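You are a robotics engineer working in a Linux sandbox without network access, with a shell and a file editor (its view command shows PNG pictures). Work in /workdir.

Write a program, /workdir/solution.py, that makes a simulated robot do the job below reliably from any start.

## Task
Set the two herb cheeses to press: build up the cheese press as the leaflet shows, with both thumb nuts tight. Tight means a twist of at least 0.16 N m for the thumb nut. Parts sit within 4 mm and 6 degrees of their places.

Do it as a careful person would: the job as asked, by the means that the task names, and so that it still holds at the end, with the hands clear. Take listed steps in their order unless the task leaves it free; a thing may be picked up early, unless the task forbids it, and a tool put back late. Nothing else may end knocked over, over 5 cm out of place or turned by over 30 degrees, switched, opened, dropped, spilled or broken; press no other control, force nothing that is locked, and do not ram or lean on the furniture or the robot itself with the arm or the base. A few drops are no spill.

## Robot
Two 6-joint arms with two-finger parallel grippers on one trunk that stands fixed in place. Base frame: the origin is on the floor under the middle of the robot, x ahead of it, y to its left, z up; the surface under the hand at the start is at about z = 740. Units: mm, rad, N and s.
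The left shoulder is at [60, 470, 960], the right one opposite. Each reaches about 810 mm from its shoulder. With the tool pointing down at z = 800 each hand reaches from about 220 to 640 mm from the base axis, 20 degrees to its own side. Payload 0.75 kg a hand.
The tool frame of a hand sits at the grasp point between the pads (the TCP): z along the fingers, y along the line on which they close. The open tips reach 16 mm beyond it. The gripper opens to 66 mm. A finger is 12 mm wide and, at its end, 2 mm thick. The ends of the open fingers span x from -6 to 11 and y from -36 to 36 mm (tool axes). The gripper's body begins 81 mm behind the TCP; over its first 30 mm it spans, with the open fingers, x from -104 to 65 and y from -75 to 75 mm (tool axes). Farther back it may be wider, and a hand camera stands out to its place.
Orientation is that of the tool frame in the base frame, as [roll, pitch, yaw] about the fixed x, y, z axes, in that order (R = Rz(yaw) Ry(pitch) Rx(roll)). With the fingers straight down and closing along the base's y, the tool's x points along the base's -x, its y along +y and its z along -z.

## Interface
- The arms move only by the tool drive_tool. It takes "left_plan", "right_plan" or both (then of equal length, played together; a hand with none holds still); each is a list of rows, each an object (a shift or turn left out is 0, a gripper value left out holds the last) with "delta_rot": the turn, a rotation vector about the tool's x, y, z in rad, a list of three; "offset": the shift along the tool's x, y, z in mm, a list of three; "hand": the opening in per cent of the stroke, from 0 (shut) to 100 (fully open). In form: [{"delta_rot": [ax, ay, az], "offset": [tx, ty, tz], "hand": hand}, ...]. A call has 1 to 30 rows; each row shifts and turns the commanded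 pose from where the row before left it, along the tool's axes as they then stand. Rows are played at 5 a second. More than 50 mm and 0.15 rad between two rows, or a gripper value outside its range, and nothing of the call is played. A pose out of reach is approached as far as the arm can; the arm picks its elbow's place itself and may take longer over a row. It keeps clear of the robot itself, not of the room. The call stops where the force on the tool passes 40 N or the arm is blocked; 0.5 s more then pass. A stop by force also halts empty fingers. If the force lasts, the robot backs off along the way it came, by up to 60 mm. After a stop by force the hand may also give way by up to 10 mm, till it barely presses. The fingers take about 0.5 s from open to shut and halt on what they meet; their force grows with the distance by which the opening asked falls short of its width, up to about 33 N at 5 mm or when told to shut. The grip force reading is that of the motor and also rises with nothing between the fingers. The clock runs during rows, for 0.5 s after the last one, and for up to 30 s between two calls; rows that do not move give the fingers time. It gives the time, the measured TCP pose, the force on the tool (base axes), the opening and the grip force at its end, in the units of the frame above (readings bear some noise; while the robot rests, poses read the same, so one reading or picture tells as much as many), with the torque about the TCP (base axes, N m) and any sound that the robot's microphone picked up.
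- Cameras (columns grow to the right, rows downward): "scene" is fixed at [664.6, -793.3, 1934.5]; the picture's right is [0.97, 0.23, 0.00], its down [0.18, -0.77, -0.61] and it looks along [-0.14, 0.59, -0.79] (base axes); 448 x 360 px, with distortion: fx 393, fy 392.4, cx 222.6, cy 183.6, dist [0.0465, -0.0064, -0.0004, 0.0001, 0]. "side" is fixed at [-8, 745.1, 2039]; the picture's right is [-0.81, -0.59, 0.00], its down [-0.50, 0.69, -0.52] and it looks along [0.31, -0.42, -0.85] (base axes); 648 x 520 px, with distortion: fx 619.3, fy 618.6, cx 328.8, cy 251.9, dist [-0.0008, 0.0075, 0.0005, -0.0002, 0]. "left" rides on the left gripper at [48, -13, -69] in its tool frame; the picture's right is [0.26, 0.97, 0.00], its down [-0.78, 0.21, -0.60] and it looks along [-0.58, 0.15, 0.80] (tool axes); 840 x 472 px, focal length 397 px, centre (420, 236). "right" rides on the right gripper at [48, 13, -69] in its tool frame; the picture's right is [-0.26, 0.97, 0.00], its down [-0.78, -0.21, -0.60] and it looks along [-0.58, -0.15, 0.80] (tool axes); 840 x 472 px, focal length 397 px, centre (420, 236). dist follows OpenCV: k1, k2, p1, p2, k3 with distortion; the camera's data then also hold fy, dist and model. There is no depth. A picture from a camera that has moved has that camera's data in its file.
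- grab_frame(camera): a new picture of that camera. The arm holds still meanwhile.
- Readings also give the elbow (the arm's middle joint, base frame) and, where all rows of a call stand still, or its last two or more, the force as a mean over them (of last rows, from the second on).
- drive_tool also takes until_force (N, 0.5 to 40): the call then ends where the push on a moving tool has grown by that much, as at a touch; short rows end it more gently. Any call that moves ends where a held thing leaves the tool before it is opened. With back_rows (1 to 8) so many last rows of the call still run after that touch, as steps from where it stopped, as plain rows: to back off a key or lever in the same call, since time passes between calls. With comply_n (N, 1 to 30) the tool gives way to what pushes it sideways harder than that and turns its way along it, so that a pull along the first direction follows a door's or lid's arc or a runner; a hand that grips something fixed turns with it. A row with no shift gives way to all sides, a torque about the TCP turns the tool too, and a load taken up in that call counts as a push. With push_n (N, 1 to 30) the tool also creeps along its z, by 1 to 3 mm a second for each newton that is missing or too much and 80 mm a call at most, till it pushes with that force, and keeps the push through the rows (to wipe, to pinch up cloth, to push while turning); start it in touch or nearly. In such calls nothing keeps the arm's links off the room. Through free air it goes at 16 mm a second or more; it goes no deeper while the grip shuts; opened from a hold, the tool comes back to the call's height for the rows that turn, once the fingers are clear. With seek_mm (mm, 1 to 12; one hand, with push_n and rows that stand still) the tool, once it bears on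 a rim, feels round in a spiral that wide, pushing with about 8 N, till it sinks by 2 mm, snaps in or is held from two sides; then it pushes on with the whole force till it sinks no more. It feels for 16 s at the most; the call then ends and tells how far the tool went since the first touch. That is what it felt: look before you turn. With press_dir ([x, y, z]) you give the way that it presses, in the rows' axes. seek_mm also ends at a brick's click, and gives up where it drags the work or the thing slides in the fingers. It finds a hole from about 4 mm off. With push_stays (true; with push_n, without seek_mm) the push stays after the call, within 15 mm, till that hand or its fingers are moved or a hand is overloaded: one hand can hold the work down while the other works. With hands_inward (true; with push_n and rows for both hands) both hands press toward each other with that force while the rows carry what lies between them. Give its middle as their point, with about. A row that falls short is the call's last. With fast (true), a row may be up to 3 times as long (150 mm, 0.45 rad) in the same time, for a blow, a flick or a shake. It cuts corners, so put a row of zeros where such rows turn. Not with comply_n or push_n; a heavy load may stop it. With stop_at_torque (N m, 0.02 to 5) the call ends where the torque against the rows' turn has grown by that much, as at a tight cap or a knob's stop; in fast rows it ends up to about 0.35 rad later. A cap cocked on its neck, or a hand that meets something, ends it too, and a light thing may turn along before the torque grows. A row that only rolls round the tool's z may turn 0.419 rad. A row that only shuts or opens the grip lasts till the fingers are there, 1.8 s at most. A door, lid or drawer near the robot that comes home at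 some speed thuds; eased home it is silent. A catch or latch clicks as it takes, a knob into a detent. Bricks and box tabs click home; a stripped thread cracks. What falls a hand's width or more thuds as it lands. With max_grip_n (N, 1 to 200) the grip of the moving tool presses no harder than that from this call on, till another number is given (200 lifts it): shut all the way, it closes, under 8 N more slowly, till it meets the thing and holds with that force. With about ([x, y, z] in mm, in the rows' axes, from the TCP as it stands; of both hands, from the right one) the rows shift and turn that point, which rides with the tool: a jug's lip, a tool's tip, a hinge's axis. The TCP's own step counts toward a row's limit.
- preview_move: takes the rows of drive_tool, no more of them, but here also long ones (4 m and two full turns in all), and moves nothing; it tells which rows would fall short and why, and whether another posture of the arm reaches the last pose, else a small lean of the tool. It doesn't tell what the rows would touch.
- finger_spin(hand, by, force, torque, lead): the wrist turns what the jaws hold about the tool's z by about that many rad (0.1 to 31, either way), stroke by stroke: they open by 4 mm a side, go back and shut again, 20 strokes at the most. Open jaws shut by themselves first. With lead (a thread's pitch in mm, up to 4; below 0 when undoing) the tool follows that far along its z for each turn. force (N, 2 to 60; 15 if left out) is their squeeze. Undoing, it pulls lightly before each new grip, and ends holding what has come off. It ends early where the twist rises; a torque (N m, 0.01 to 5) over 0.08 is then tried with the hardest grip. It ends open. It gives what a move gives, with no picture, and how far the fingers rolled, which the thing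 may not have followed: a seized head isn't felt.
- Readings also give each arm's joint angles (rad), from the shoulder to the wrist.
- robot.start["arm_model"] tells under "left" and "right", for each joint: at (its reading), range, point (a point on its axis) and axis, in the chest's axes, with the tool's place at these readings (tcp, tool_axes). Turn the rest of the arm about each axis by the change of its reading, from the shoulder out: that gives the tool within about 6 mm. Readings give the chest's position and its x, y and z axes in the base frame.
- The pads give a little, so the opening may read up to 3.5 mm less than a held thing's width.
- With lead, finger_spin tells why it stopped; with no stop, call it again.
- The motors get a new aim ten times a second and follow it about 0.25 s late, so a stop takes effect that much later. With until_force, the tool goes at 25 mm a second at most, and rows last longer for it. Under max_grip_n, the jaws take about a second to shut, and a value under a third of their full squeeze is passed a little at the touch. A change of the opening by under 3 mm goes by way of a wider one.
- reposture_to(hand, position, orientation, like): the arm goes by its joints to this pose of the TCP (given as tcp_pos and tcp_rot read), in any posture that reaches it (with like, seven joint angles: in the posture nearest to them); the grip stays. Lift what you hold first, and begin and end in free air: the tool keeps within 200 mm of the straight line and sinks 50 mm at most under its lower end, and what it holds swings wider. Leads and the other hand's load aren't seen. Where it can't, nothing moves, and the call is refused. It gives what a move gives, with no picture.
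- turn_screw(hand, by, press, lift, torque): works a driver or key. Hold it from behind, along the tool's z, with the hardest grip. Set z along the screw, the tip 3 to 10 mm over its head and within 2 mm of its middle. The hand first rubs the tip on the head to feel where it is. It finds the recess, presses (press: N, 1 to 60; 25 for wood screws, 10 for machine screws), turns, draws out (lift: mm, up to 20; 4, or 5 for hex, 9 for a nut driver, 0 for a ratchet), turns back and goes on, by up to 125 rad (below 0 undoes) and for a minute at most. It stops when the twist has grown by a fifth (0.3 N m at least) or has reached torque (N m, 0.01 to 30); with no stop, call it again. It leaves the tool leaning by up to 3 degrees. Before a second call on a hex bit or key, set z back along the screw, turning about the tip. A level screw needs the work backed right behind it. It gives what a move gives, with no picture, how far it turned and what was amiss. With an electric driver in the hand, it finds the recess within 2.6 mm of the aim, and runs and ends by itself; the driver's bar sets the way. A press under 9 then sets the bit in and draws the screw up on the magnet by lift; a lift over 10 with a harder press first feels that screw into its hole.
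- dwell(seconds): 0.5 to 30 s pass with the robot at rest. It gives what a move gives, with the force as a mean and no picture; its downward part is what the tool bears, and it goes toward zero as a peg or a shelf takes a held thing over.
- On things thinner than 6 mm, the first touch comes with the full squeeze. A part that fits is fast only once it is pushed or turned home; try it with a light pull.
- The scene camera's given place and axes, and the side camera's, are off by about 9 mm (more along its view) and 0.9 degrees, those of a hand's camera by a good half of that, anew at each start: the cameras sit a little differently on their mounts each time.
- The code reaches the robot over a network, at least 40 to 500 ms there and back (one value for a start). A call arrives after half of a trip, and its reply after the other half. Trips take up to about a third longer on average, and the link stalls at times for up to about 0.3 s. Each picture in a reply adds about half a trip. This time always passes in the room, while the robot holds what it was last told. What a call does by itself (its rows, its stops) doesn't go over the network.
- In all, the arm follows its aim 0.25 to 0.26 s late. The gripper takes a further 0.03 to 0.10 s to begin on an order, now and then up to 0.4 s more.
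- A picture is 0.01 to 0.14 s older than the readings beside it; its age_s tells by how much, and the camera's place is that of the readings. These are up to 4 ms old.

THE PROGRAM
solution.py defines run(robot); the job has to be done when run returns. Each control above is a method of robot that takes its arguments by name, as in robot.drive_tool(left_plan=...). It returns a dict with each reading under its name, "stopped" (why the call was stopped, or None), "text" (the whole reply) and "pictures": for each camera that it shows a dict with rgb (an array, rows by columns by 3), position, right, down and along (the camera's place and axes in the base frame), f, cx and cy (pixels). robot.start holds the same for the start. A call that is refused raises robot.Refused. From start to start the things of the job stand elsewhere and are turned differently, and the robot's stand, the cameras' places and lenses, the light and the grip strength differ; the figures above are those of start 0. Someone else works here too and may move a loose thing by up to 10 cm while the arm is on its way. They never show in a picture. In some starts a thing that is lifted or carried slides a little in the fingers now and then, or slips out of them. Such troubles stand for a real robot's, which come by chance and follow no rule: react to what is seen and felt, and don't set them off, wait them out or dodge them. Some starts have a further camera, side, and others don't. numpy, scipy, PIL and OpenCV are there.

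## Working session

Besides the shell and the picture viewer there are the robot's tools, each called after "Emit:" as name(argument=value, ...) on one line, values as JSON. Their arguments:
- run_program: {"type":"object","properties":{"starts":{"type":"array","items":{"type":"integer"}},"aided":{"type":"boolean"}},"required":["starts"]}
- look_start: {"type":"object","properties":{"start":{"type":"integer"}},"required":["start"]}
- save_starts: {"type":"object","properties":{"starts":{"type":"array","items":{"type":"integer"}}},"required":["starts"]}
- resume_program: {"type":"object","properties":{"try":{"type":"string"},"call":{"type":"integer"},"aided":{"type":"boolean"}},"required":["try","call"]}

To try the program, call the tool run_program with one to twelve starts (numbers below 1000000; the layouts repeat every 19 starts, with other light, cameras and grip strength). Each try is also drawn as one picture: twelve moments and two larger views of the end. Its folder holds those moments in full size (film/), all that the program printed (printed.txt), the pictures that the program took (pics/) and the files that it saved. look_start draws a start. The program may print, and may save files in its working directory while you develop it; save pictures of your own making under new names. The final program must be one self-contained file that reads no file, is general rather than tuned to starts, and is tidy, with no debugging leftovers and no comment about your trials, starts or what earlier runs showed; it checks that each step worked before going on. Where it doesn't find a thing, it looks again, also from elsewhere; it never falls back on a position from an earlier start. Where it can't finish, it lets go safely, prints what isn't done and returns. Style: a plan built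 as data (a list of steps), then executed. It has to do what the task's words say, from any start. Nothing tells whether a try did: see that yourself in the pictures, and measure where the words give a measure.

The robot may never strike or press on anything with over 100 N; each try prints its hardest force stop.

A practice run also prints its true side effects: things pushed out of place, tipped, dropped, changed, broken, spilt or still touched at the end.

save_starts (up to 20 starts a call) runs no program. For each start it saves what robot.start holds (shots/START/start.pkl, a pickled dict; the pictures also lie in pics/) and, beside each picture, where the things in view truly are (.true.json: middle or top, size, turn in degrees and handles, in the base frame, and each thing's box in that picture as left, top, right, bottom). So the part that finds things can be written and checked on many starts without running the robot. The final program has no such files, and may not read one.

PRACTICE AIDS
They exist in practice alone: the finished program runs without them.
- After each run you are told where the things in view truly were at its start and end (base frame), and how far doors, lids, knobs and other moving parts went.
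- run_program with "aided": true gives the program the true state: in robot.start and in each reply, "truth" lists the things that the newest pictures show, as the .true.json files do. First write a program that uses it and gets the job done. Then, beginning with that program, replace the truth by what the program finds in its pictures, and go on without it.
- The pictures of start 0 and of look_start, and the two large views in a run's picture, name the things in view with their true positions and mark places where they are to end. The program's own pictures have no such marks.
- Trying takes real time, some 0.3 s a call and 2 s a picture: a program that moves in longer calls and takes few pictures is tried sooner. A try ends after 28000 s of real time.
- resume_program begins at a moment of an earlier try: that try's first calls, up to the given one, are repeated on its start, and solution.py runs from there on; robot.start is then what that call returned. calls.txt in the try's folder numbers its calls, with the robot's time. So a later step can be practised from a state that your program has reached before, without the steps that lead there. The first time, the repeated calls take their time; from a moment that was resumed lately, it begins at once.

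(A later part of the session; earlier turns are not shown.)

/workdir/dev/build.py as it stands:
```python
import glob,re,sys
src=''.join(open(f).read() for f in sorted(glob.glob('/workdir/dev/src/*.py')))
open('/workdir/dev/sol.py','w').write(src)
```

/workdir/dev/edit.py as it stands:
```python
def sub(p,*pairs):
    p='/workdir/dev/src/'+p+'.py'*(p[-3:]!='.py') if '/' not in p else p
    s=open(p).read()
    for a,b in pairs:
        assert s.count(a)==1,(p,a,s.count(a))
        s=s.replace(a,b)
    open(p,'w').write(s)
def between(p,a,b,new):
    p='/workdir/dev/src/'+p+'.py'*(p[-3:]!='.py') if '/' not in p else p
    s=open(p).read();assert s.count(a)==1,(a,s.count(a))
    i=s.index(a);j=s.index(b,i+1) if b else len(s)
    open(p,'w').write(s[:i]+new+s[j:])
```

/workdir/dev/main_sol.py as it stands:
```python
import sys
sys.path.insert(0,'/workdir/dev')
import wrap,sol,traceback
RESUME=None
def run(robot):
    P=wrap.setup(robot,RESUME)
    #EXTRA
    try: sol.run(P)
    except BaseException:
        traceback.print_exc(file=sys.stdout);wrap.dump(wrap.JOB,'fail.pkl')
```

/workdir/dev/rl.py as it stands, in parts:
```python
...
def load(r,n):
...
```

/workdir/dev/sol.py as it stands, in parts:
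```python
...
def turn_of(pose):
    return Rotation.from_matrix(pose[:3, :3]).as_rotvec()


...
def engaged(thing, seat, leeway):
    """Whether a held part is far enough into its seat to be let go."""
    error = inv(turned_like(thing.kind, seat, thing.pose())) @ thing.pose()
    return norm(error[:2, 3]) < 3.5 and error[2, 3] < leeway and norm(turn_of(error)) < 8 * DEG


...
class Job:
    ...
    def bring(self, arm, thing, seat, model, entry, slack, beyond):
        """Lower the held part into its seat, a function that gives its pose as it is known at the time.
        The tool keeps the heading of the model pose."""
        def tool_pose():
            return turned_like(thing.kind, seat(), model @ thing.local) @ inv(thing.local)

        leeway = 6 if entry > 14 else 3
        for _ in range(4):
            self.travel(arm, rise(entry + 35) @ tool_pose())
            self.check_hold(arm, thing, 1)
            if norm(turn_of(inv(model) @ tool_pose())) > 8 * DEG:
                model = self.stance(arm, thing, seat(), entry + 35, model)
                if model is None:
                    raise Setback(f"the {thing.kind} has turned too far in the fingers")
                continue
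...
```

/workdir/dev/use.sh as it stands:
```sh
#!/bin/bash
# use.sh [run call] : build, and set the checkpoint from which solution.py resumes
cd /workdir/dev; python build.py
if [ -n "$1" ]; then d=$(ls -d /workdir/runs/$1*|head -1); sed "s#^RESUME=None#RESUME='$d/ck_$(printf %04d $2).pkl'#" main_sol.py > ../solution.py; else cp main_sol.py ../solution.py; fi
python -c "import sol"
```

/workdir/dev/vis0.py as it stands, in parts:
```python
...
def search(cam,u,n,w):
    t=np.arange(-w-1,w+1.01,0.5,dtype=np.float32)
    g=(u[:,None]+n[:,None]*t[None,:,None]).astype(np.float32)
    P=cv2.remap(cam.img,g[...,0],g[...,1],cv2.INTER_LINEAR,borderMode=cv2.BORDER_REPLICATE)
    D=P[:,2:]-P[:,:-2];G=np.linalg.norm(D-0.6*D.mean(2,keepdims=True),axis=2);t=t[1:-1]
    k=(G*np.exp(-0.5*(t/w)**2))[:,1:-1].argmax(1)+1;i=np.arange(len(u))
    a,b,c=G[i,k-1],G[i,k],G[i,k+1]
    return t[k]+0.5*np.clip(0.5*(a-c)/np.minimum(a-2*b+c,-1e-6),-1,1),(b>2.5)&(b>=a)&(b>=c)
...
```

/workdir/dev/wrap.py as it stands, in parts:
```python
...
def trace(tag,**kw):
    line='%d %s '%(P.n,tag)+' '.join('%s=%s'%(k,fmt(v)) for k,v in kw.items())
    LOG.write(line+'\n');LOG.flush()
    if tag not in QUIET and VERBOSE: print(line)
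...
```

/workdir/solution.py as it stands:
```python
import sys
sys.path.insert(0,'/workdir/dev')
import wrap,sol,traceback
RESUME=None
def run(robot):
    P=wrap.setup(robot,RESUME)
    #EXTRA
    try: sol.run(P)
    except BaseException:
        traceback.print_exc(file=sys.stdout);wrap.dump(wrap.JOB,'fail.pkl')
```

```bash
cd /workdir/runs; grep -E " (placed|jiggle|step|plan|SETBACK) " 034_start31/trace.txt | awk '$1>530 && $1<760' | cut -c1-150; grep -E " (placed|jiggle|step|plan|SETBACK) " 034_start22/trace.txt | awk '$1>640 && $1<850' | cut -c1-150;  grep -E " (placed|jiggle|step|plan|SETBACK) " 034_start25/trace.txt | awk '$1>520 && $1<740' | cut -c1-150; grep -E " (placed) " 034_start2[124]/trace.txt | awk -F'[: ]' '$2>200 && $2<560' | cut -c1-150
```

```text
557 placed short=0.08 error=[0.89 0.46 -0.02] tilt=0.14
564 step name=fit the first spring t=970.80 cpu=144.11 wall=936.21
564 plan arm=right cost=4.15 direct=True tilt=12.00 slant=(0 0 0) at=[583.85 -459.02 740.14] lie=0.06
607 placed short=-0.94 error=[-1.15 1.13 -1.05] tilt=0.94
614 step name=fit the second spring t=1032.60 cpu=149.76 wall=989.32
614 plan arm=right cost=10.31 direct=True tilt=44.00 slant=(0 0 0) at=[560.66 -354.31 739.99] lie=0.05
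653 jiggle force=[2.10 2.30 4.70]
654 placed short=51.10 error=[1.29 -4.18 51.10] tilt=2.05
676 jiggle force=[-0.20 -0.20 3.80]
677 placed short=50.91 error=[1.19 -3.19 50.92] tilt=0.72
699 jiggle force=[-1.80 -2.20 2.60]
701 placed short=50.70 error=[2.51 -1.30 50.66] tilt=1.56
715 jiggle force=[2.80 3.00 3.30]
717 placed short=50.87 error=[-0.20 -2.71 50.82] tilt=1.19
718 SETBACK why=the spring does not go into its place
735 plan arm=left cost=5.10 direct=True tilt=22.00 slant=(0 0 0) at=[412.47 152.06 740.00] lie=0.00
679 placed short=-1.75 error=[-0.23 -0.94 -1.63] tilt=0.35
686 step name=fit the first washer t=1082.40 cpu=140.98 wall=1022.23
686 plan arm=right cost=4.16 direct=True tilt=12.00 slant=(0 0 0) at=[642.22 -612.61 739.95] lie=0.22
722 placed short=-0.90 error=[0.73 0.41 -1.18] tilt=0.93
729 step name=fit the second washer t=1143.60 cpu=148.39 wall=1083.88
729 plan arm=right cost=5.38 direct=True tilt=22.00 slant=(0 0 0) at=[632.48 -259.16 739.56] lie=0.50
765 jiggle force=[1.60 1.60 2.20]
767 placed short=14.65 error=[3.24 3.68 14.65] tilt=1.61
788 jiggle force=[-0.20 0.40 1.80]
791 placed short=14.90 error=[3.63 1.55 14.86] tilt=0.71
811 jiggle force=[0.10 -0.60 1.30]
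813 placed short=15.58 error=[2.38 3.30 15.46] tilt=1.87
836 jiggle force=[-1.60 -0.70 0.10]
840 placed short=-0.23 error=[0.60 0.24 -0.79] tilt=2.77
847 step name=fit the first nut t=1274.20 cpu=157.91 wall=1222.71
847 plan arm=right cost=2.74 direct=True tilt=0.00 slant=(0 0 0) at=[277.62 -262.17 739.97] lie=0.16
536 placed short=-0.60 error=[-1.85 0.20 -0.12] tilt=0.33
543 step name=fit the second spring t=891.20 cpu=116.74 wall=848.71
543 plan arm=right cost=7.92 direct=True tilt=38.00 slant=(0 0 0) at=[353.93 -403.79 740.14] lie=0.09
579 jiggle force=[-1.10 -1.90 1.80]
581 placed short=50.80 error=[5.09 -2.01 50.76] tilt=1.26
608 placed short=-0.93 error=[-0.57 -1.88 -1.14] tilt=0.18
617 step name=fit the first washer t=988.40 cpu=123.56 wall=926.99
617 plan arm=right cost=3.78 direct=True tilt=0.00 slant=(0 0 0) at=[472.90 -541.69 740.13] lie=0.43
652 jiggle force=[0.20 0.10 0.30]
656 placed short=-0.89 error=[-1.73 0.98 -0.72] tilt=3.66
667 step name=fit the second washer t=1080.40 cpu=152.73 wall=1065.39
667 plan arm=right cost=9.36 direct=True tilt=38.00 slant=(0 0 0) at=[761.16 -490.30 739.80] lie=0.15
697 jiggle force=[-0.60 -0.90 0.10]
702 placed short=1.64 error=[-1.09 1.01 2.15] tilt=18.34
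720 jiggle force=[-2.90 -3.40 0.90]
724 jiggle force=[-1.80 -2.10 0.30]
725 placed short=-0.90 error=[1.53 0.29 -1.04] tilt=5.04
735 step name=fit the first nut t=1199.40 cpu=159.85 wall=1176.11
735 plan arm=right cost=3.27 direct=True tilt=12.00 slant=(0 0 0) at=[589.89 -176.44 739.74] lie=0.11
034_start21/trace.txt:238 placed short=1.74 error=[-0.15 0.01 1.56] tilt=0.13
034_start21/trace.txt:284 placed short=0.57 error=[1.85 -1.04 1.06] tilt=0.56
034_start21/trace.txt:330 placed short=-1.03 error=[-1.00 -1.69 -0.83] tilt=0.22
034_start21/trace.txt:394 placed short=-0.26 error=[-1.22 1.63 -0.01] tilt=0.41
034_start21/trace.txt:439 placed short=-5.31 error=[-3.26 -3.04 -5.33] tilt=1.15
034_start21/trace.txt:457 placed short=-0.52 error=[-0.77 -0.76 -0.52] tilt=0.26
034_start21/trace.txt:502 placed short=-0.93 error=[-0.44 -0.67 -0.93] tilt=0.48
034_start21/trace.txt:545 placed short=-0.77 error=[1.71 0.03 -0.42] tilt=0.56
034_start22/trace.txt:242 placed short=-1.07 error=[0.73 2.43 -0.90] tilt=0.67
034_start22/trace.txt:304 placed short=5.73 error=[2.11 3.99 6.17] tilt=0.38
034_start22/trace.txt:321 placed short=-1.16 error=[0.15 0.78 -1.01] tilt=0.34
034_start22/trace.txt:371 placed short=-0.71 error=[0.05 0.17 -0.52] tilt=0.63
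034_start22/trace.txt:416 placed short=-1.38 error=[3.02 -3.16 -1.34] tilt=1.03
034_start22/trace.txt:434 placed short=0.55 error=[0.13 -0.33 0.67] tilt=0.38
034_start22/trace.txt:477 placed short=-0.41 error=[0.39 -1.69 -0.31] tilt=0.82
034_start22/trace.txt:523 placed short=-0.34 error=[-0.05 0.94 -0.24] tilt=0.95
034_start24/trace.txt:210 placed short=-1.45 error=[-3.57 0.40 -0.87] tilt=0.77
034_start24/trace.txt:228 placed short=-1.15 error=[-3.35 1.25 -0.81] tilt=0.17
034_start24/trace.txt:244 placed short=-1.28 error=[-0.67 0.05 -1.05] tilt=0.28
034_start24/trace.txt:335 placed short=-1.10 error=[-3.51 0.71 -1.24] tilt=0.76
034_start24/trace.txt:353 placed short=-1.17 error=[-2.89 0.69 -1.23] tilt=0.80
034_start24/trace.txt:397 placed short=-3.12 error=[0.23 -0.52 -3.10] tilt=0.14
034_start24/trace.txt:485 placed short=-2.78 error=[-1.21 0.85 -0.88] tilt=1.39
034_start24/trace.txt:538 placed short=-2.44 error=[2.31 -2.46 -2.54] tilt=0.81
```

```bash
cd /workdir/runs; awk '$1>632 && $1<702' 034_start31/trace.txt | grep -v -E " (guess|lift) " | cut -c1-170;  awk '$1>748 && $1<792' 034_start22/trace.txt | grep -v -E " (guess|lift) " | cut -c1-170
```

```text
633 lower height=-0.77 astray=1.65 force=[-2.50 1.30 0.80]
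633 down short=-0.77
634 shut opening=16.90
637 truth kind=spring err=[-0.96 4.42 5.34] yaw=0.00 tilt=(1.00 1.16) inhand=[-6.45 3.50 7.62] base=True
637 held sighting=(0.74 0.80 0.88 0.88 17.40) at=[11.55 0.11 22.83] axis=[-0.69 -0.01 -0.72] press=(0.00 0.00 0.00 0.00 0.00)
637 lower height=15.11 astray=1.13 force=[4.80 5.00 1.20]
638 lower height=3.81 astray=0.70 force=[5.80 5.50 -1.00]
639 lower height=1.46 astray=0.99 force=[5.20 5.90 0.10]
640 lower height=1.46 astray=0.92 force=[4.80 5.00 0.80]
641 lower height=1.73 astray=0.77 force=[3.90 5.60 0.70]
642 lower height=-0.04 astray=1.73 force=[-1.30 -1.30 -1.40]
643 truth kind=spring err=[-0.73 4.29 5.52] yaw=0.00 tilt=(0.00 0.25) inhand=[-6.70 3.21 7.70] base=True
643 held sighting=(0.76 0.86 0.86 0.86 21.00) at=[11.53 0.08 22.87] axis=[-0.69 -0.01 -0.72] press=(0.00 0.00 0.00 0.00 0.00)
643 lower height=59.93 astray=1.72 force=[-1.30 -1.30 -1.40]
644 lower height=62.58 astray=0.88 force=[-3.20 -2.60 -1.90]
645 lower height=64.48 astray=2.24 force=[0.30 -0.30 0.10]
646 lower height=62.01 astray=1.12 force=[0.90 1.70 0.10]
647 lower height=60.67 astray=1.60 force=[-0.80 -1.20 0.80]
648 lower height=58.58 astray=1.21 force=[-0.20 0.90 1.70]
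649 lower height=55.60 astray=0.49 force=[-2.00 -2.10 0.70]
650 lower height=53.16 astray=1.62 force=[1.50 0.30 1.60]
651 lower height=50.91 astray=2.17 force=[-0.30 -0.90 1.20]
652 lower height=50.63 astray=2.83 force=[3.30 1.30 6.60]
653 jiggle force=[2.10 2.30 4.70]
653 lower height=51.10 astray=4.33 force=[2.10 2.30 4.70]
654 truth kind=spring err=[-0.23 3.80 5.36] yaw=0.00 tilt=(2.00 2.05) inhand=[-6.65 2.41 7.96] base=True
654 held sighting=(0.76 0.86 0.86 0.86 21.00) at=[11.53 0.06 22.88] axis=[-0.69 -0.01 -0.72] press=(0.00 0.00 0.00 0.00 0.00)
654 placed short=51.10 error=[1.29 -4.18 51.10] tilt=2.05
657 truth kind=spring err=[-1.04 4.93 5.83] yaw=0.00 tilt=(1.00 1.24) inhand=[-7.09 3.85 7.55] base=True
657 held sighting=(0.74 0.83 0.84 0.84 17.40) at=[11.51 0.04 22.92] axis=[-0.69 -0.01 -0.72] press=(0.00 0.00 0.00 0.00 0.00)
657 lower height=13.62 astray=2.14 force=[-0.60 -0.80 -2.90]
658 lower height=10.62 astray=1.70 force=[5.10 5.10 -0.40]
659 lower height=3.98 astray=0.70 force=[4.70 5.70 -0.70]
660 lower height=3.24 astray=1.26 force=[4.00 4.80 -1.00]
661 lower height=3.46 astray=1.50 force=[3.50 5.50 -0.60]
662 lower height=-1.35 astray=1.27 force=[2.60 3.30 -0.50]
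663 truth kind=spring err=[-1.45 5.12 4.79] yaw=0.00 tilt=(1.00 0.23) inhand=[-6.31 4.32 8.37] base=True
663 held sighting=(0.76 0.85 0.83 0.83 18.00) at=[11.54 0.02 22.87] axis=[-0.69 -0.01 -0.72] press=(0.00 0.00 0.00 0.00 0.00)
663 lower height=58.65 astray=1.17 force=[2.60 3.30 -0.50]
664 lower height=58.17 astray=2.09 force=[-0.10 -0.40 -1.90]
665 lower height=59.27 astray=0.66 force=[0.20 0.70 -0.40]
666 lower height=60.03 astray=0.92 force=[1.00 1.70 -1.00]
667 lower height=58.82 astray=2.05 force=[-2.10 -3.90 -0.90]
668 lower height=63.22 astray=0.39 force=[-2.40 -4.10 -0.50]
669 lower height=64.10 astray=2.77 force=[-0.70 -0.30 0.00]
670 lower height=60.83 astray=1.60 force=[0.40 0.70 0.60]
671 lower height=58.61 astray=0.32 force=[0.00 0.20 1.20]
672 lower height=54.34 astray=0.95 force=[0.40 1.80 1.20]
673 lower height=50.65 astray=1.58 force=[-1.20 -2.20 0.50]
674 lower height=50.55 astray=1.27 force=[-2.70 -3.10 3.20]
675 lower height=50.70 astray=1.78 force=[-3.50 -5.10 4.60]
676 jiggle force=[-0.20 -0.20 3.80]
676 lower height=50.91 astray=3.50 force=[-0.20 -0.20 3.80]
677 truth kind=spring err=[-0.50 4.77 5.53] yaw=0.00 tilt=(1.00 0.72) inhand=[-7.07 3.35 8.08] base=True
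677 held sighting=(0.76 0.85 0.85 0.85 19.00) at=[11.58 0.03 22.83] axis=[-0.69 -0.01 -0.72] press=(0.00 0.00 0.00 0.00 0.00)
677 placed short=50.91 error=[1.19 -3.19 50.92] tilt=0.72
680 truth kind=spring err=[-1.12 5.14 5.29] yaw=0.00 tilt=(0.00 0.65) inhand=[-6.81 4.10 8.11] base=True
680 held sighting=(0.74 0.89 0.88 0.88 23.40) at=[11.59 0.05 22.82] axis=[-0.70 -0.01 -0.72] press=(0.00 0.00 0.00 0.00 0.00)
680 lower height=22.15 astray=0.67 force=[4.00 5.00 -0.40]
681 lower height=7.89 astray=1.34 force=[4.10 6.00 -0.10]
682 lower height=4.23 astray=1.26 force=[3.80 5.10 -0.60]
683 lower height=4.30 astray=1.75 force=[-1.00 -2.10 -2.00]
684 lower height=5.26 astray=1.77 force=[-1.20 -0.90 -1.00]
685 lower height=6.40 astray=0.21 force=[-3.40 -3.80 -0.80]
686 lower height=9.01 astray=2.76 force=[0.40 0.50 0.90]
687 lower height=4.96 astray=0.64 force=[-1.60 -1.90 -0.40]
688 lower height=3.27 astray=1.08 force=[-1.20 -0.70 0.70]
689 lower height=-1.43 astray=1.44 force=[1.30 1.90 0.30]
690 truth kind=spring err=[-1.48 5.66 5.91] yaw=0.00 tilt=(1.00 0.50) inhand=[-7.44 4.64 7.89] base=True
690 held sighting=(0.76 0.82 0.83 0.83 16.00) at=[11.56 0.01 22.87] axis=[-0.70 -0.01 -0.72] press=(0.00 0.00 0.00 0.00 0.00)
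690 lower height=58.54 astray=1.02 force=[1.30 1.90 0.30]
691 lower height=58.20 astray=0.71 force=[-0.30 1.50 0.60]
692 lower height=56.90 astray=0.70 force=[0.40 0.00 0.10]
693 lower height=56.62 astray=0.50 force=[1.10 1.40 0.70]
694 lower height=53.61 astray=0.29 force=[0.80 0.20 0.80]
695 lower height=50.49 astray=0.69 force=[0.40 0.90 1.00]
696 lower height=51.02 astray=0.63 force=[0.20 -0.10 3.60]
697 lower height=50.66 astray=1.35 force=[-2.60 -1.50 4.20]
698 lower height=50.61 astray=1.31 force=[-2.60 -2.50 5.30]
699 jiggle force=[-1.80 -2.20 2.60]
699 lower height=50.71 astray=2.17 force=[-1.80 -2.20 2.60]
700 lower height=50.70 astray=2.68 force=[-1.70 -1.60 5.60]
701 truth kind=spring err=[-1.41 4.83 5.79] yaw=0.00 tilt=(2.00 1.56) inhand=[-6.99 4.12 7.82] base=True
701 held sighting=(0.74 0.84 0.88 0.88 20.40) at=[11.43 -0.01 23.07] axis=[-0.69 -0.01 -0.72] press=(0.00 0.00 0.00 0.00 0.00)
701 placed short=50.70 error=[2.51 -1.30 50.66] tilt=1.56
749 truth kind=washer err=[0.72 1.58 4.98] yaw=0.00 tilt=(2.00 1.09) inhand=[1.81 0.73 9.85] base=True
749 held sighting=(0.77 0.81 0.98 0.98 23.80) at=[6.26 0.15 16.68] axis=[-0.37 -0.00 -0.93] press=(0.72 0.88 0.96 0.96 28.20)
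749 lower height=15.40 astray=0.45 force=[6.00 5.50 -0.10]
750 lower height=5.06 astray=1.93 force=[5.70 4.60 -0.10]
751 lower height=2.65 astray=0.62 force=[5.80 4.90 0.30]
752 lower height=2.23 astray=0.59 force=[4.30 1.90 -0.30]
753 lower height=1.13 astray=0.37 force=[4.30 4.20 0.00]
754 lower height=0.44 astray=0.78 force=[5.20 2.10 0.60]
755 truth kind=washer err=[0.05 1.18 5.16] yaw=0.00 tilt=(1.00 0.79) inhand=[2.26 0.90 9.76] base=True
755 held sighting=(0.78 0.80 0.98 0.98 23.60) at=[6.10 0.15 17.01] axis=[-0.36 -0.00 -0.93] press=(0.94 0.79 0.97 0.97 30.60)
755 lower height=24.21 astray=0.44 force=[5.20 2.10 0.60]
756 lower height=24.04 astray=1.04 force=[0.40 -0.20 -1.10]
757 lower height=24.04 astray=1.33 force=[-1.60 -1.60 -0.40]
758 lower height=25.88 astray=0.12 force=[-3.50 -4.60 -1.70]
759 lower height=25.47 astray=0.78 force=[-2.20 -1.60 0.20]
760 lower height=22.31 astray=1.82 force=[1.10 0.80 1.40]
761 lower height=19.94 astray=1.20 force=[-2.70 -3.20 0.00]
762 lower height=15.65 astray=1.63 force=[-3.90 -2.70 -0.70]
763 lower height=14.98 astray=1.63 force=[-1.60 -0.30 0.70]
764 lower height=14.94 astray=2.49 force=[0.50 0.90 7.40]
765 jiggle force=[1.60 1.60 2.20]
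765 lower height=14.74 astray=5.23 force=[1.60 1.60 2.20]
766 lower height=14.65 astray=5.16 force=[4.80 4.90 6.20]
767 truth kind=washer err=[-0.44 0.70 4.72] yaw=0.00 tilt=(5.00 1.61) inhand=[3.08 0.89 9.92] base=True
767 held sighting=(0.78 0.76 0.98 0.98 20.20) at=[6.30 0.11 16.94] axis=[-0.41 -0.00 -0.91] press=(0.93 0.84 0.96 0.96 37.80)
767 placed short=14.65 error=[3.24 3.68 14.65] tilt=1.61
770 truth kind=washer err=[0.33 1.81 4.53] yaw=0.00 tilt=(4.00 2.98) inhand=[2.02 1.08 10.31] base=True
770 held sighting=(0.79 0.73 0.98 0.98 17.80) at=[6.55 0.09 16.56] axis=[-0.44 0.00 -0.90] press=(0.61 0.80 0.97 0.97 20.40)
770 lower height=17.84 astray=3.01 force=[6.00 5.20 0.30]
771 lower height=7.18 astray=1.07 force=[4.60 4.40 0.00]
772 lower height=3.95 astray=1.11 force=[6.10 5.50 -0.10]
773 lower height=3.47 astray=1.10 force=[4.80 3.80 -1.00]
774 lower height=1.86 astray=0.39 force=[5.00 3.30 0.00]
775 lower height=2.01 astray=0.11 force=[2.90 2.10 -0.30]
776 lower height=-0.15 astray=0.40 force=[4.40 3.00 0.30]
777 truth kind=washer err=[0.19 1.51 4.48] yaw=0.00 tilt=(1.00 0.48) inhand=[2.23 0.97 10.23] base=True
777 held sighting=(0.79 0.88 0.98 0.93 29.20) at=[6.64 0.10 16.39] axis=[-0.44 0.00 -0.90] press=(0.76 0.84 0.98 0.98 31.40)
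777 lower height=23.90 astray=0.65 force=[4.40 3.00 0.30]
778 lower height=23.95 astray=0.21 force=[3.00 2.10 1.20]
779 lower height=22.22 astray=2.28 force=[3.70 2.30 0.00]
780 lower height=21.43 astray=1.86 force=[-1.60 -0.60 -1.30]
781 lower height=22.33 astray=1.29 force=[-3.80 -3.90 -1.10]
782 lower height=22.13 astray=0.94 force=[-4.10 -3.90 -0.60]
783 lower height=20.69 astray=0.53 force=[-3.40 -1.00 -0.60]
784 lower height=21.38 astray=2.14 force=[-1.10 -1.30 0.40]
785 lower height=20.27 astray=2.49 force=[-0.10 0.20 2.10]
786 lower height=15.66 astray=1.48 force=[0.50 -0.90 0.40]
787 lower height=13.79 astray=1.07 force=[-0.10 0.10 5.90]
788 jiggle force=[-0.20 0.40 1.80]
788 lower height=15.66 astray=3.74 force=[-0.20 0.40 1.80]
789 lower height=14.89 astray=3.79 force=[1.50 1.50 3.50]
790 lower height=14.90 astray=3.87 force=[5.60 3.70 7.50]
791 truth kind=washer err=[-0.39 0.58 5.51] yaw=0.00 tilt=(3.00 0.71) inhand=[2.67 0.81 8.99] base=True
791 held sighting=(0.80 0.77 0.98 0.96 20.80) at=[6.73 0.09 16.48] axis=[-0.47 0.00 -0.88] press=(0.76 0.77 0.96 0.96 25.20)
791 placed short=14.90 error=[3.63 1.55 14.86] tilt=0.71
```

```bash
cd /workdir/dev; cat > /tmp/e.py <<'EOF'
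import sys
sys.path.insert(0,'/workdir/dev')
from edit import *
sub('g_job',
("    return norm(error[:2, 3]) < 3.5 and error[2, 3] < leeway and norm(turn_of(error)) < 8 * DEG\n",
 "    turn = max(8 * DEG, leeway / thing.prisms[0].radius)\n    return norm(error[:2, 3]) < 3.5 and error[2, 3] < leeway and norm(turn_of(error)) < turn\n"),
("leeway = 6 if entry > 14 else 3","leeway = np.clip(entry / 2, 3, 6)"))
EOF
python /tmp/e.py; ./use.sh; cd ../runs; ls 034_start21 | grep -v -E "^(ov|raw|look|tr|ck)_"; cat 034_start21/printed.txt; python - <<'EOF'
import glob,pickle,numpy as np
for d in sorted(glob.glob('/workdir/runs/034_*')):
    last={}
    fs=sorted(glob.glob(d+'/tr_*.pkl'))
    T=pickle.load(open(fs[-1],'rb'))
    if d.endswith('21'): print(T[0])
    b=[x for x in T if x['name'].endswith('base')]
    if not b: continue
    b=b[0];a=np.radians(b['yaw']);R=np.array([[np.cos(a),np.sin(a)],[-np.sin(a),np.cos(a)]])
    print(d[-7:],' '.join('%s(%.0f,%.0f,%.0f)'%(x['name'].split()[-1][:3],*(R@(np.array(x['centre'][:2])-b['centre'][:2])),x['centre'][2]) for x in T if x is not b and np.linalg.norm(np.array(x['centre'][:2])-b['centre'][:2])<115))
EOF
```

```text
calls.txt
film
film.png
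pics
printed.txt
solution.py
trace.txt
Setback while trying to fit the tray: the tray does not go into its place
Setback while trying to fit the second mould: the mould is not where it was
Setback while trying to fit the first washer: the right arm stopped short (stopped in row 28 (right hand): the held thing left the tool; the commanded pose is now the measured one)
The first nut is tight: 0.24 N m beyond its free run.
The second nut is tight: 0.25 N m beyond its free run.
The cheeses are set to press.
{'name': 'cheese press base', 'centre': [322.0, -70.0, 830.0], 'size': [250.0, 120.0, 181.0], 'yaw': 2.0, 'tilt': 0, 'foot_top_z': [740.0, 921.0]}
start21 tra(1,-0,764) gri(3,-2,774) bar(0,0,860) mou(46,-1,792) che(-40,-4,789) fol(47,-1,832) spr(-105,1,886) was(-106,-0,907) mou(-40,-4,792) che(46,-1,789) fol(-39,-4,832) spr(103,1,886) was(104,0,907) nut(104,0,920) nut(-105,-0,920)
start22 tra(-1,1,764) gri(-3,3,774) bar(-1,0,860) mou(-46,4,792) che(-47,3,789) fol(-47,3,832) spr(-103,0,886) was(105,0,907) mou(39,3,792) che(39,4,789) fol(38,3,832) spr(105,1,886) was(-106,-0,907) nut(-106,-0,920) nut(105,0,920)
start23 tra(0,0,764) gri(-1,-2,774) mou(43,-2,792)
start24 tra(1,0,764) gri(3,-1,774) bar(1,0,860) mou(-41,-2,792) che(45,-1,789) fol(45,-1,832) spr(-104,-1,886) was(105,-0,907) mou(46,-1,792) che(-42,-2,789) fol(-43,-1,832) spr(105,-1,886) was(-105,-0,907) nut(-66,-6,877) nut(105,1,920)
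start25 tra(0,0,764) gri(1,2,774) bar(0,0,860) mou(44,3,792) che(45,2,789) fol(-45,2,832) spr(105,-0,886) was(105,-1,907) mou(-44,2,792) che(-44,1,789) fol(44,4,832) spr(-104,1,886) was(-106,0,907) nut(105,-0,920) nut(-105,0,920)
start26 tra(0,1,764) gri(-2,2,774) bar(1,-1,860) mou(41,3,792) che(41,2,789) fol(41,3,832) spr(106,-1,886) was(-106,0,907) mou(-45,4,792) che(-45,6,789) fol(-46,5,832) spr(-105,1,886) was(106,-1,907) nut(105,-1,920) nut(-104,1,920)
start27 tra(-0,-1,764) gri(1,-2,774) bar(0,0,860) mou(-42,-1,792) che(44,-2,789) fol(45,-1,832) spr(105,0,886) was(-106,-0,907) mou(45,-2,792) che(-42,-3,789) fol(-41,-2,832) spr(-106,-0,886) was(104,-0,907) nut(-106,-1,920) nut(105,0,920)
start28 tra(1,1,764) gri(3,3,774) mou(47,3,792) mou(-40,2,792)
start29 tra(-1,-0,764) gri(-3,2,774) mou(40,2,792) mou(-47,3,792)
start30 tra(1,1,764) gri(3,3,774) mou(47,3,792) mou(-39,3,792) che(45,3,789)
start31 tra(0,1,764) gri(2,3,774) bar(-1,-1,860) mou(44,4,792) che(43,4,789) fol(43,5,832) spr(104,-1,886) was(-104,-1,907) mou(-42,3,792) che(-40,3,789) fol(-42,4,832) spr(-105,-0,886) was(104,0,907) nut(-105,-0,920) nut(105,1,920)
start32 tra(0,0,764) gri(1,2,774) bar(-1,2,860) mou(-42,2,792) che(44,2,789) fol(45,0,832) spr(104,2,886) was(-104,0,907) mou(45,1,792) che(-43,2,789) fol(-43,1,832) spr(-106,0,886) was(105,1,907) nut(-105,-0,920) nut(105,1,920)
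```

```bash
cd /workdir/runs; cat > /tmp/hist.py <<'EOF'
import glob,pickle,numpy as np,re,sys
for d in sorted(glob.glob('/workdir/runs/%s_*'%sys.argv[1])):
    ev={}
    for l in open(d+'/trace.txt'):
        p=l.split()
        if len(p)>1 and p[1]=='placed': ev[int(p[0])]='P'
        if len(p)>1 and p[1]=='step': ev[int(p[0])]='|'+re.search(r'name=(.*) t=',l).group(1).split()[-1][:3]
    out=[];prev=None
    for f in sorted(glob.glob(d+'/tr_*.pkl')):
        n=int(f[-8:-4]);T=pickle.load(open(f,'rb'))
        b=[x for x in T if x['name'].endswith('base')];g=[x for x in T if x['name'].endswith('grid')]
        if b and g:
            b=b[0];a=np.radians(b['yaw']);R=np.array([[np.cos(a),np.sin(a)],[-np.sin(a),np.cos(a)]])
            o=R@(np.array(g[0]['centre'][:2])-b['centre'][:2])
            if np.linalg.norm(o)<10 and g[0]['centre'][2]<780:
                s='(%.0f,%.0f)'%tuple(o+0.0)
                if prev is None or np.linalg.norm(o-prev)>0.5: out.append(s)
                prev=o
        if n in ev and prev is not None: out.append(ev[n])
        if ev.get(n)=='|spr': break
    print(d[-7:],' '.join(out))
EOF
python /tmp/hist.py 034
```

```text
start21 (2,-1) P (2,-2) |mou (3,-0) P |mou (2,-1) P (3,-2) |che P (2,-2) P |che P |fol P (3,-2) |fol P |bar P |spr
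start22 (-3,2) P |mou (-2,3) P |mou P P |che P |che P P |fol P (-3,2) |fol (-3,3) P |bar (-4,2) P |spr
start23 (1,-1) P (1,-2) |mou (1,-1) P (-1,-2) (-1,-3) P (0,-3) (1,-2) P (0,-3) P (-1,-1) (-1,-3) P (-1,-2)
start24 (1,-0) P (0,0) |mou (2,-1) P (3,-1) P (-0,-1) P (-1,-2) (-3,-1) (3,-3) P (2,-2) (1,-3) P (2,-2) |mou P (3,-3) P |che P |che P |fol P (2,-2) |fol P |bar P |spr
start25 (2,-1) P (3,0) |mou P |mou (4,2) P (3,1) |che P (4,2) |che P |fol (3,1) P |fol (2,2) P (1,2) P |bar P |spr
start26 (-1,-1) P |mou P (-1,0) |mou (-1,1) P (-2,1) |che P |che P (-2,2) |fol P |fol P |bar P |spr
start27 (-1,-1) P |mou (-0,-3) P |mou (-1,-4) P |che P |che P |fol (-0,-3) P |fol P |bar P |spr
start28 (2,-2) P |mou (3,-3) P |mou P |che (3,3)
start29 (-2,2) P |mou (-3,3) P |mou P |che (3,-3) (3,2) (-3,2)
start30 (3,2) P |mou P |mou (3,3) P |che P
start31 (1,2) P (1,1) |mou (2,3) P |mou P |che P |che P |fol P |fol P |bar P |spr
start32 (0,0) P (-0,1) |mou P (0,1) |mou (-0,2) P |che P (1,3) |che P (1,2) |fol P |fol P |bar P |spr
```

```bash
cd /workdir/runs; for k in tray grid mould; do for d in 034_*; do awk -v k=$k -v d=$d '$2=="truth"{t=$0} $2=="held"{h=$0} $2=="placed" && t ~ "kind="k {split(t,a," tilt="); sub(/.*kind=/,"",a[1]); sub(/.*press=/,"",h); sub(/.*placed /,"",$0); print substr(d,10), a[1], "|", $0, "press", substr(h,1,5)}' $d/trace.txt | tail -2; done; done | cut -c1-150; grep -h " seat " 034_start2[1-6]/trace.txt | cut -c1-100 | head -30
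```

```text
21 tray err=[-0.98 -1.06 -2.85] yaw=-1.30 | short=8.29 error=[2.00 -0.13 8.25] tilt=0.33 press (0.06
21 tray err=[-0.82 -0.06 7.84] yaw=-0.37 | short=1.74 error=[-0.15 0.01 1.56] tilt=0.13 press (0.05
22 tray err=[-2.39 0.02 6.11] yaw=0.72 | short=-1.55 error=[1.32 -0.55 -0.71] tilt=0.51 press (0.05
23 tray err=[-0.35 -0.34 2.98] yaw=-0.70 | short=3.44 error=[1.30 0.76 3.42] tilt=0.42 press (0.04
23 tray err=[-0.45 -0.16 2.47] yaw=-0.67 | short=2.91 error=[1.29 0.63 2.93] tilt=0.63 press (0.04
24 tray err=[0.61 -0.26 5.88] yaw=-0.51 | short=-1.99 error=[-0.07 0.72 -0.48] tilt=0.64 press (0.05
25 tray err=[0.57 1.81 5.87] yaw=-0.07 | short=1.70 error=[-2.77 -0.07 0.53] tilt=1.32 press (0.05
26 tray err=[0.74 -0.34 7.29] yaw=-0.43 | short=-1.85 error=[0.47 -0.50 -1.89] tilt=0.43 press (0.05
27 tray err=[-0.58 -1.16 2.35] yaw=-0.36 | short=-0.95 error=[-0.17 -1.08 7.05] tilt=0.38 press (0.05
27 tray err=[0.27 -0.47 5.33] yaw=0.25 | short=-0.92 error=[-0.48 -0.24 0.07] tilt=0.31 press (0.05
28 tray err=[-1.36 -0.63 4.49] yaw=0.21 | short=-0.40 error=[2.57 -1.20 4.92] tilt=2.61 press (0.04
28 tray err=[-0.23 -0.75 5.11] yaw=-0.76 | short=-0.71 error=[-0.88 -1.25 0.29] tilt=0.55 press (0.04
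29 tray err=[0.16 0.38 4.92] yaw=-0.32 | short=1.52 error=[-0.89 0.47 1.48] tilt=0.79 press (0.04
30 tray err=[0.77 0.51 5.99] yaw=-0.33 | short=-1.56 error=[-1.62 -0.46 -0.59] tilt=0.82 press (0.06
31 tray err=[0.69 -0.31 6.42] yaw=-0.18 | short=-0.99 error=[-0.57 -0.37 -1.02] tilt=0.53 press (0.04
32 tray err=[-0.18 -0.26 5.63] yaw=-0.02 | short=-0.91 error=[0.76 0.15 -0.23] tilt=0.77 press (0.05
21 grid err=[-0.11 0.07 4.28] yaw=0.25 | short=0.57 error=[1.85 -1.04 1.06] tilt=0.56 press (0.36
22 grid err=[-0.38 0.65 4.89] yaw=0.41 | short=0.79 error=[1.43 -3.02 0.54] tilt=0.06 press (0.45
23 grid err=[0.27 0.63 4.37] yaw=0.29 | short=0.70 error=[-0.55 -2.41 0.80] tilt=0.32 press (0.33
24 grid err=[0.16 0.23 3.74] yaw=-0.42 | short=1.34 error=[-0.97 0.60 1.45] tilt=0.37 press (0.39
25 grid err=[-0.74 0.29 4.12] yaw=-0.03 | short=2.06 error=[1.00 -0.30 2.33] tilt=0.45 press (0.52
26 grid err=[-0.48 0.22 20.54] yaw=0.20 | short=0.29 error=[1.49 0.21 -15.49] tilt=0.93 press (0.27
27 grid err=[0.06 -0.67 4.01] yaw=0.38 | short=0.85 error=[-0.06 -0.50 1.02] tilt=0.93 press (0.34
28 grid err=[0.74 -0.91 4.11] yaw=-0.64 | short=1.07 error=[2.34 -1.47 1.24] tilt=1.08 press (0.36
29 grid err=[-0.32 0.26 3.46] yaw=0.00 | short=1.49 error=[1.33 -1.42 1.72] tilt=0.91 press (0.25
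30 grid err=[-0.59 -0.44 4.29] yaw=0.05 | short=1.15 error=[0.09 -1.83 1.15] tilt=0.43 press (0.66
31 grid err=[0.28 0.32 5.71] yaw=-0.25 | short=0.69 error=[-0.23 -1.07 0.69] tilt=0.16 press (0.21
32 grid err=[0.25 -0.18 4.31] yaw=0.03 | short=0.22 error=[0.93 -0.42 0.97] tilt=0.53 press (0.55
21 mould err=[0.94 -0.18 5.08] yaw=0.00 | short=-1.03 error=[-1.00 -1.69 -0.83] tilt=0.22 press (0.42
21 mould err=[-1.02 -0.55 4.10] yaw=0.00 | short=-0.26 error=[-1.22 1.63 -0.01] tilt=0.41 press (0.68
22 mould err=[0.47 -0.89 5.12] yaw=0.00 | short=5.73 error=[2.11 3.99 6.17] tilt=0.38 press (0.65
22 mould err=[0.81 -0.58 5.32] yaw=0.00 | short=-1.16 error=[0.15 0.78 -1.01] tilt=0.34 press (0.48
23 mould err=[-0.47 0.42 5.19] yaw=0.00 | short=-0.71 error=[0.01 1.45 -0.52] tilt=0.30 press (0.57
23 mould err=[0.36 -0.22 5.80] yaw=0.00 | short=-1.20 error=[1.24 0.18 -1.14] tilt=0.26 press (0.52
24 mould err=[-0.34 -0.16 9.00] yaw=0.00 | short=-3.12 error=[0.23 -0.52 -3.10] tilt=0.14 press (0.26
24 mould err=[-0.14 0.01 4.85] yaw=0.00 | short=-2.78 error=[-1.21 0.85 -0.88] tilt=1.39 press (0.64
25 mould err=[-0.95 0.16 6.34] yaw=0.00 | short=-1.95 error=[-0.72 0.04 -1.87] tilt=0.28 press (0.92
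25 mould err=[0.06 -0.34 6.29] yaw=0.00 | short=-1.81 error=[-1.00 -0.88 -1.73] tilt=0.22 press (1.08
26 mould err=[-0.17 0.82 6.38] yaw=0.00 | short=-1.69 error=[0.76 1.29 -2.02] tilt=1.10 press (1.25
26 mould err=[0.12 -0.17 4.91] yaw=0.00 | short=-1.11 error=[-0.97 1.51 -0.69] tilt=0.38 press (0.49
27 mould err=[0.93 -0.07 5.21] yaw=0.00 | short=-1.64 error=[-1.18 1.11 -0.80] tilt=0.32 press (0.58
27 mould err=[0.03 -1.60 4.52] yaw=0.00 | short=-0.49 error=[0.15 -0.88 -0.04] tilt=0.36 press (0.90
28 mould err=[0.90 -1.46 4.91] yaw=0.00 | short=-0.75 error=[-1.02 0.13 -0.49] tilt=0.47 press (0.52
28 mould err=[0.26 -1.69 4.70] yaw=0.00 | short=-0.79 error=[-0.81 0.80 -0.41] tilt=0.55 press (0.75
29 mould err=[-0.82 -0.67 4.78] yaw=0.00 | short=-1.94 error=[1.88 -0.98 -1.06] tilt=0.93 press (0.55
29 mould err=[1.20 0.30 4.54] yaw=0.00 | short=-1.07 error=[1.18 -0.25 -0.78] tilt=0.75 press (0.40
30 mould err=[0.13 -1.03 5.17] yaw=0.00 | short=-0.84 error=[-1.01 -0.47 -0.89] tilt=0.41 press (0.61
30 mould err=[0.69 0.53 4.05] yaw=0.00 | short=0.32 error=[-0.86 0.51 0.50] tilt=0.55 press (0.96
31 mould err=[0.03 0.50 6.44] yaw=0.00 | short=-2.05 error=[1.94 1.99 -2.01] tilt=0.63 press (1.29
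31 mould err=[0.22 0.24 6.03] yaw=0.00 | short=-1.84 error=[0.50 0.24 -1.74] tilt=0.51 press (0.83
32 mould err=[0.54 -1.53 5.03] yaw=0.00 | short=-0.98 error=[0.24 0.20 -0.61] tilt=0.33 press (0.69
32 mould err=[-1.46 -1.00 4.00] yaw=0.00 | short=-0.05 error=[-1.59 1.12 0.28] tilt=0.72 press (0.94
246 seat sighting=(1.41 0.83 1.00 1.00 131.20) error=[-0.02 -0.29 0.27]
291 seat sighting=(1.37 0.88 1.00 1.00 111.80) error=[2.13 -1.15 1.13]
337 seat sighting=(1.46 0.69 1.00 1.00 41.40) error=[-0.99 -1.69 -1.01]
401 seat sighting=(1.81 0.77 1.00 1.00 72.20) error=[-0.55 3.22 -1.14]
464 seat sighting=(2.00 0.84 1.00 1.00 58.20) error=[-1.17 -1.23 0.43]
509 seat sighting=(2.00 0.78 1.00 1.00 50.20) error=[-0.25 -0.33 0.87]
552 seat sighting=(1.84 0.72 1.00 0.95 79.80) error=[1.10 0.02 -0.25]
598 seat sighting=(1.26 0.77 1.00 0.95 60.00) error=[-0.16 1.44 -0.24]
655 seat sighting=(1.31 0.87 1.00 0.95 108.00) error=[-0.54 -0.28 0.17]
704 seat sighting=(1.88 0.83 0.95 0.95 33.20) error=[0.07 1.09 0.06]
756 seat sighting=(1.54 0.82 0.98 0.98 30.00) error=[-1.19 0.33 0.09]
833 seat sighting=(1.85 0.86 1.00 0.95 48.00) error=[-0.72 0.36 0.27]
876 seat sighting=(1.85 0.82 1.00 1.00 49.40) error=[-0.97 -0.29 -0.16]
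918 seat sighting=(1.28 0.90 1.00 0.97 69.40) error=[-0.19 -0.07 0.46]
962 seat sighting=(1.14 0.82 1.00 0.99 55.00) error=[0.35 -0.01 0.12]
151 seat sighting=(1.50 0.60 1.00 1.00 43.00) error=[1.55 -0.40 -0.08]
203 seat sighting=(1.10 0.83 0.97 0.97 74.40) error=[1.68 -2.26 1.04]
251 seat sighting=(1.90 0.80 1.00 0.98 74.20) error=[0.10 1.04 -1.75]
330 seat sighting=(1.28 0.78 1.00 1.00 51.00) error=[0.06 0.92 -0.73]
379 seat sighting=(2.00 0.88 1.00 1.00 62.60) error=[0.32 -0.72 1.14]
441 seat sighting=(2.00 0.89 1.00 1.00 64.20) error=[0.29 -0.69 0.75]
484 seat sighting=(1.77 0.80 1.00 0.95 93.60) error=[0.37 -0.91 0.08]
530 seat sighting=(1.97 0.68 1.00 0.94 70.40) error=[0.50 0.82 -0.02]
582 seat sighting=(1.43 0.88 1.00 0.98 119.80) error=[0.78 0.50 -0.08]
632 seat sighting=(1.86 0.85 0.92 0.92 31.60) error=[-0.34 -0.33 0.02]
686 seat sighting=(1.58 0.84 0.88 0.88 28.00) error=[-1.21 -0.51 -0.14]
729 seat sighting=(1.83 0.74 1.00 1.00 37.00) error=[0.23 -0.07 0.49]
847 seat sighting=(1.63 0.75 0.98 0.97 30.20) error=[0.78 0.15 -0.04]
887 seat sighting=(1.28 0.76 1.00 1.00 49.60) error=[0.09 -0.12 0.59]
930 seat sighting=(1.33 0.84 1.00 1.00 61.00) error=[0.16 0.07 0.55]
```

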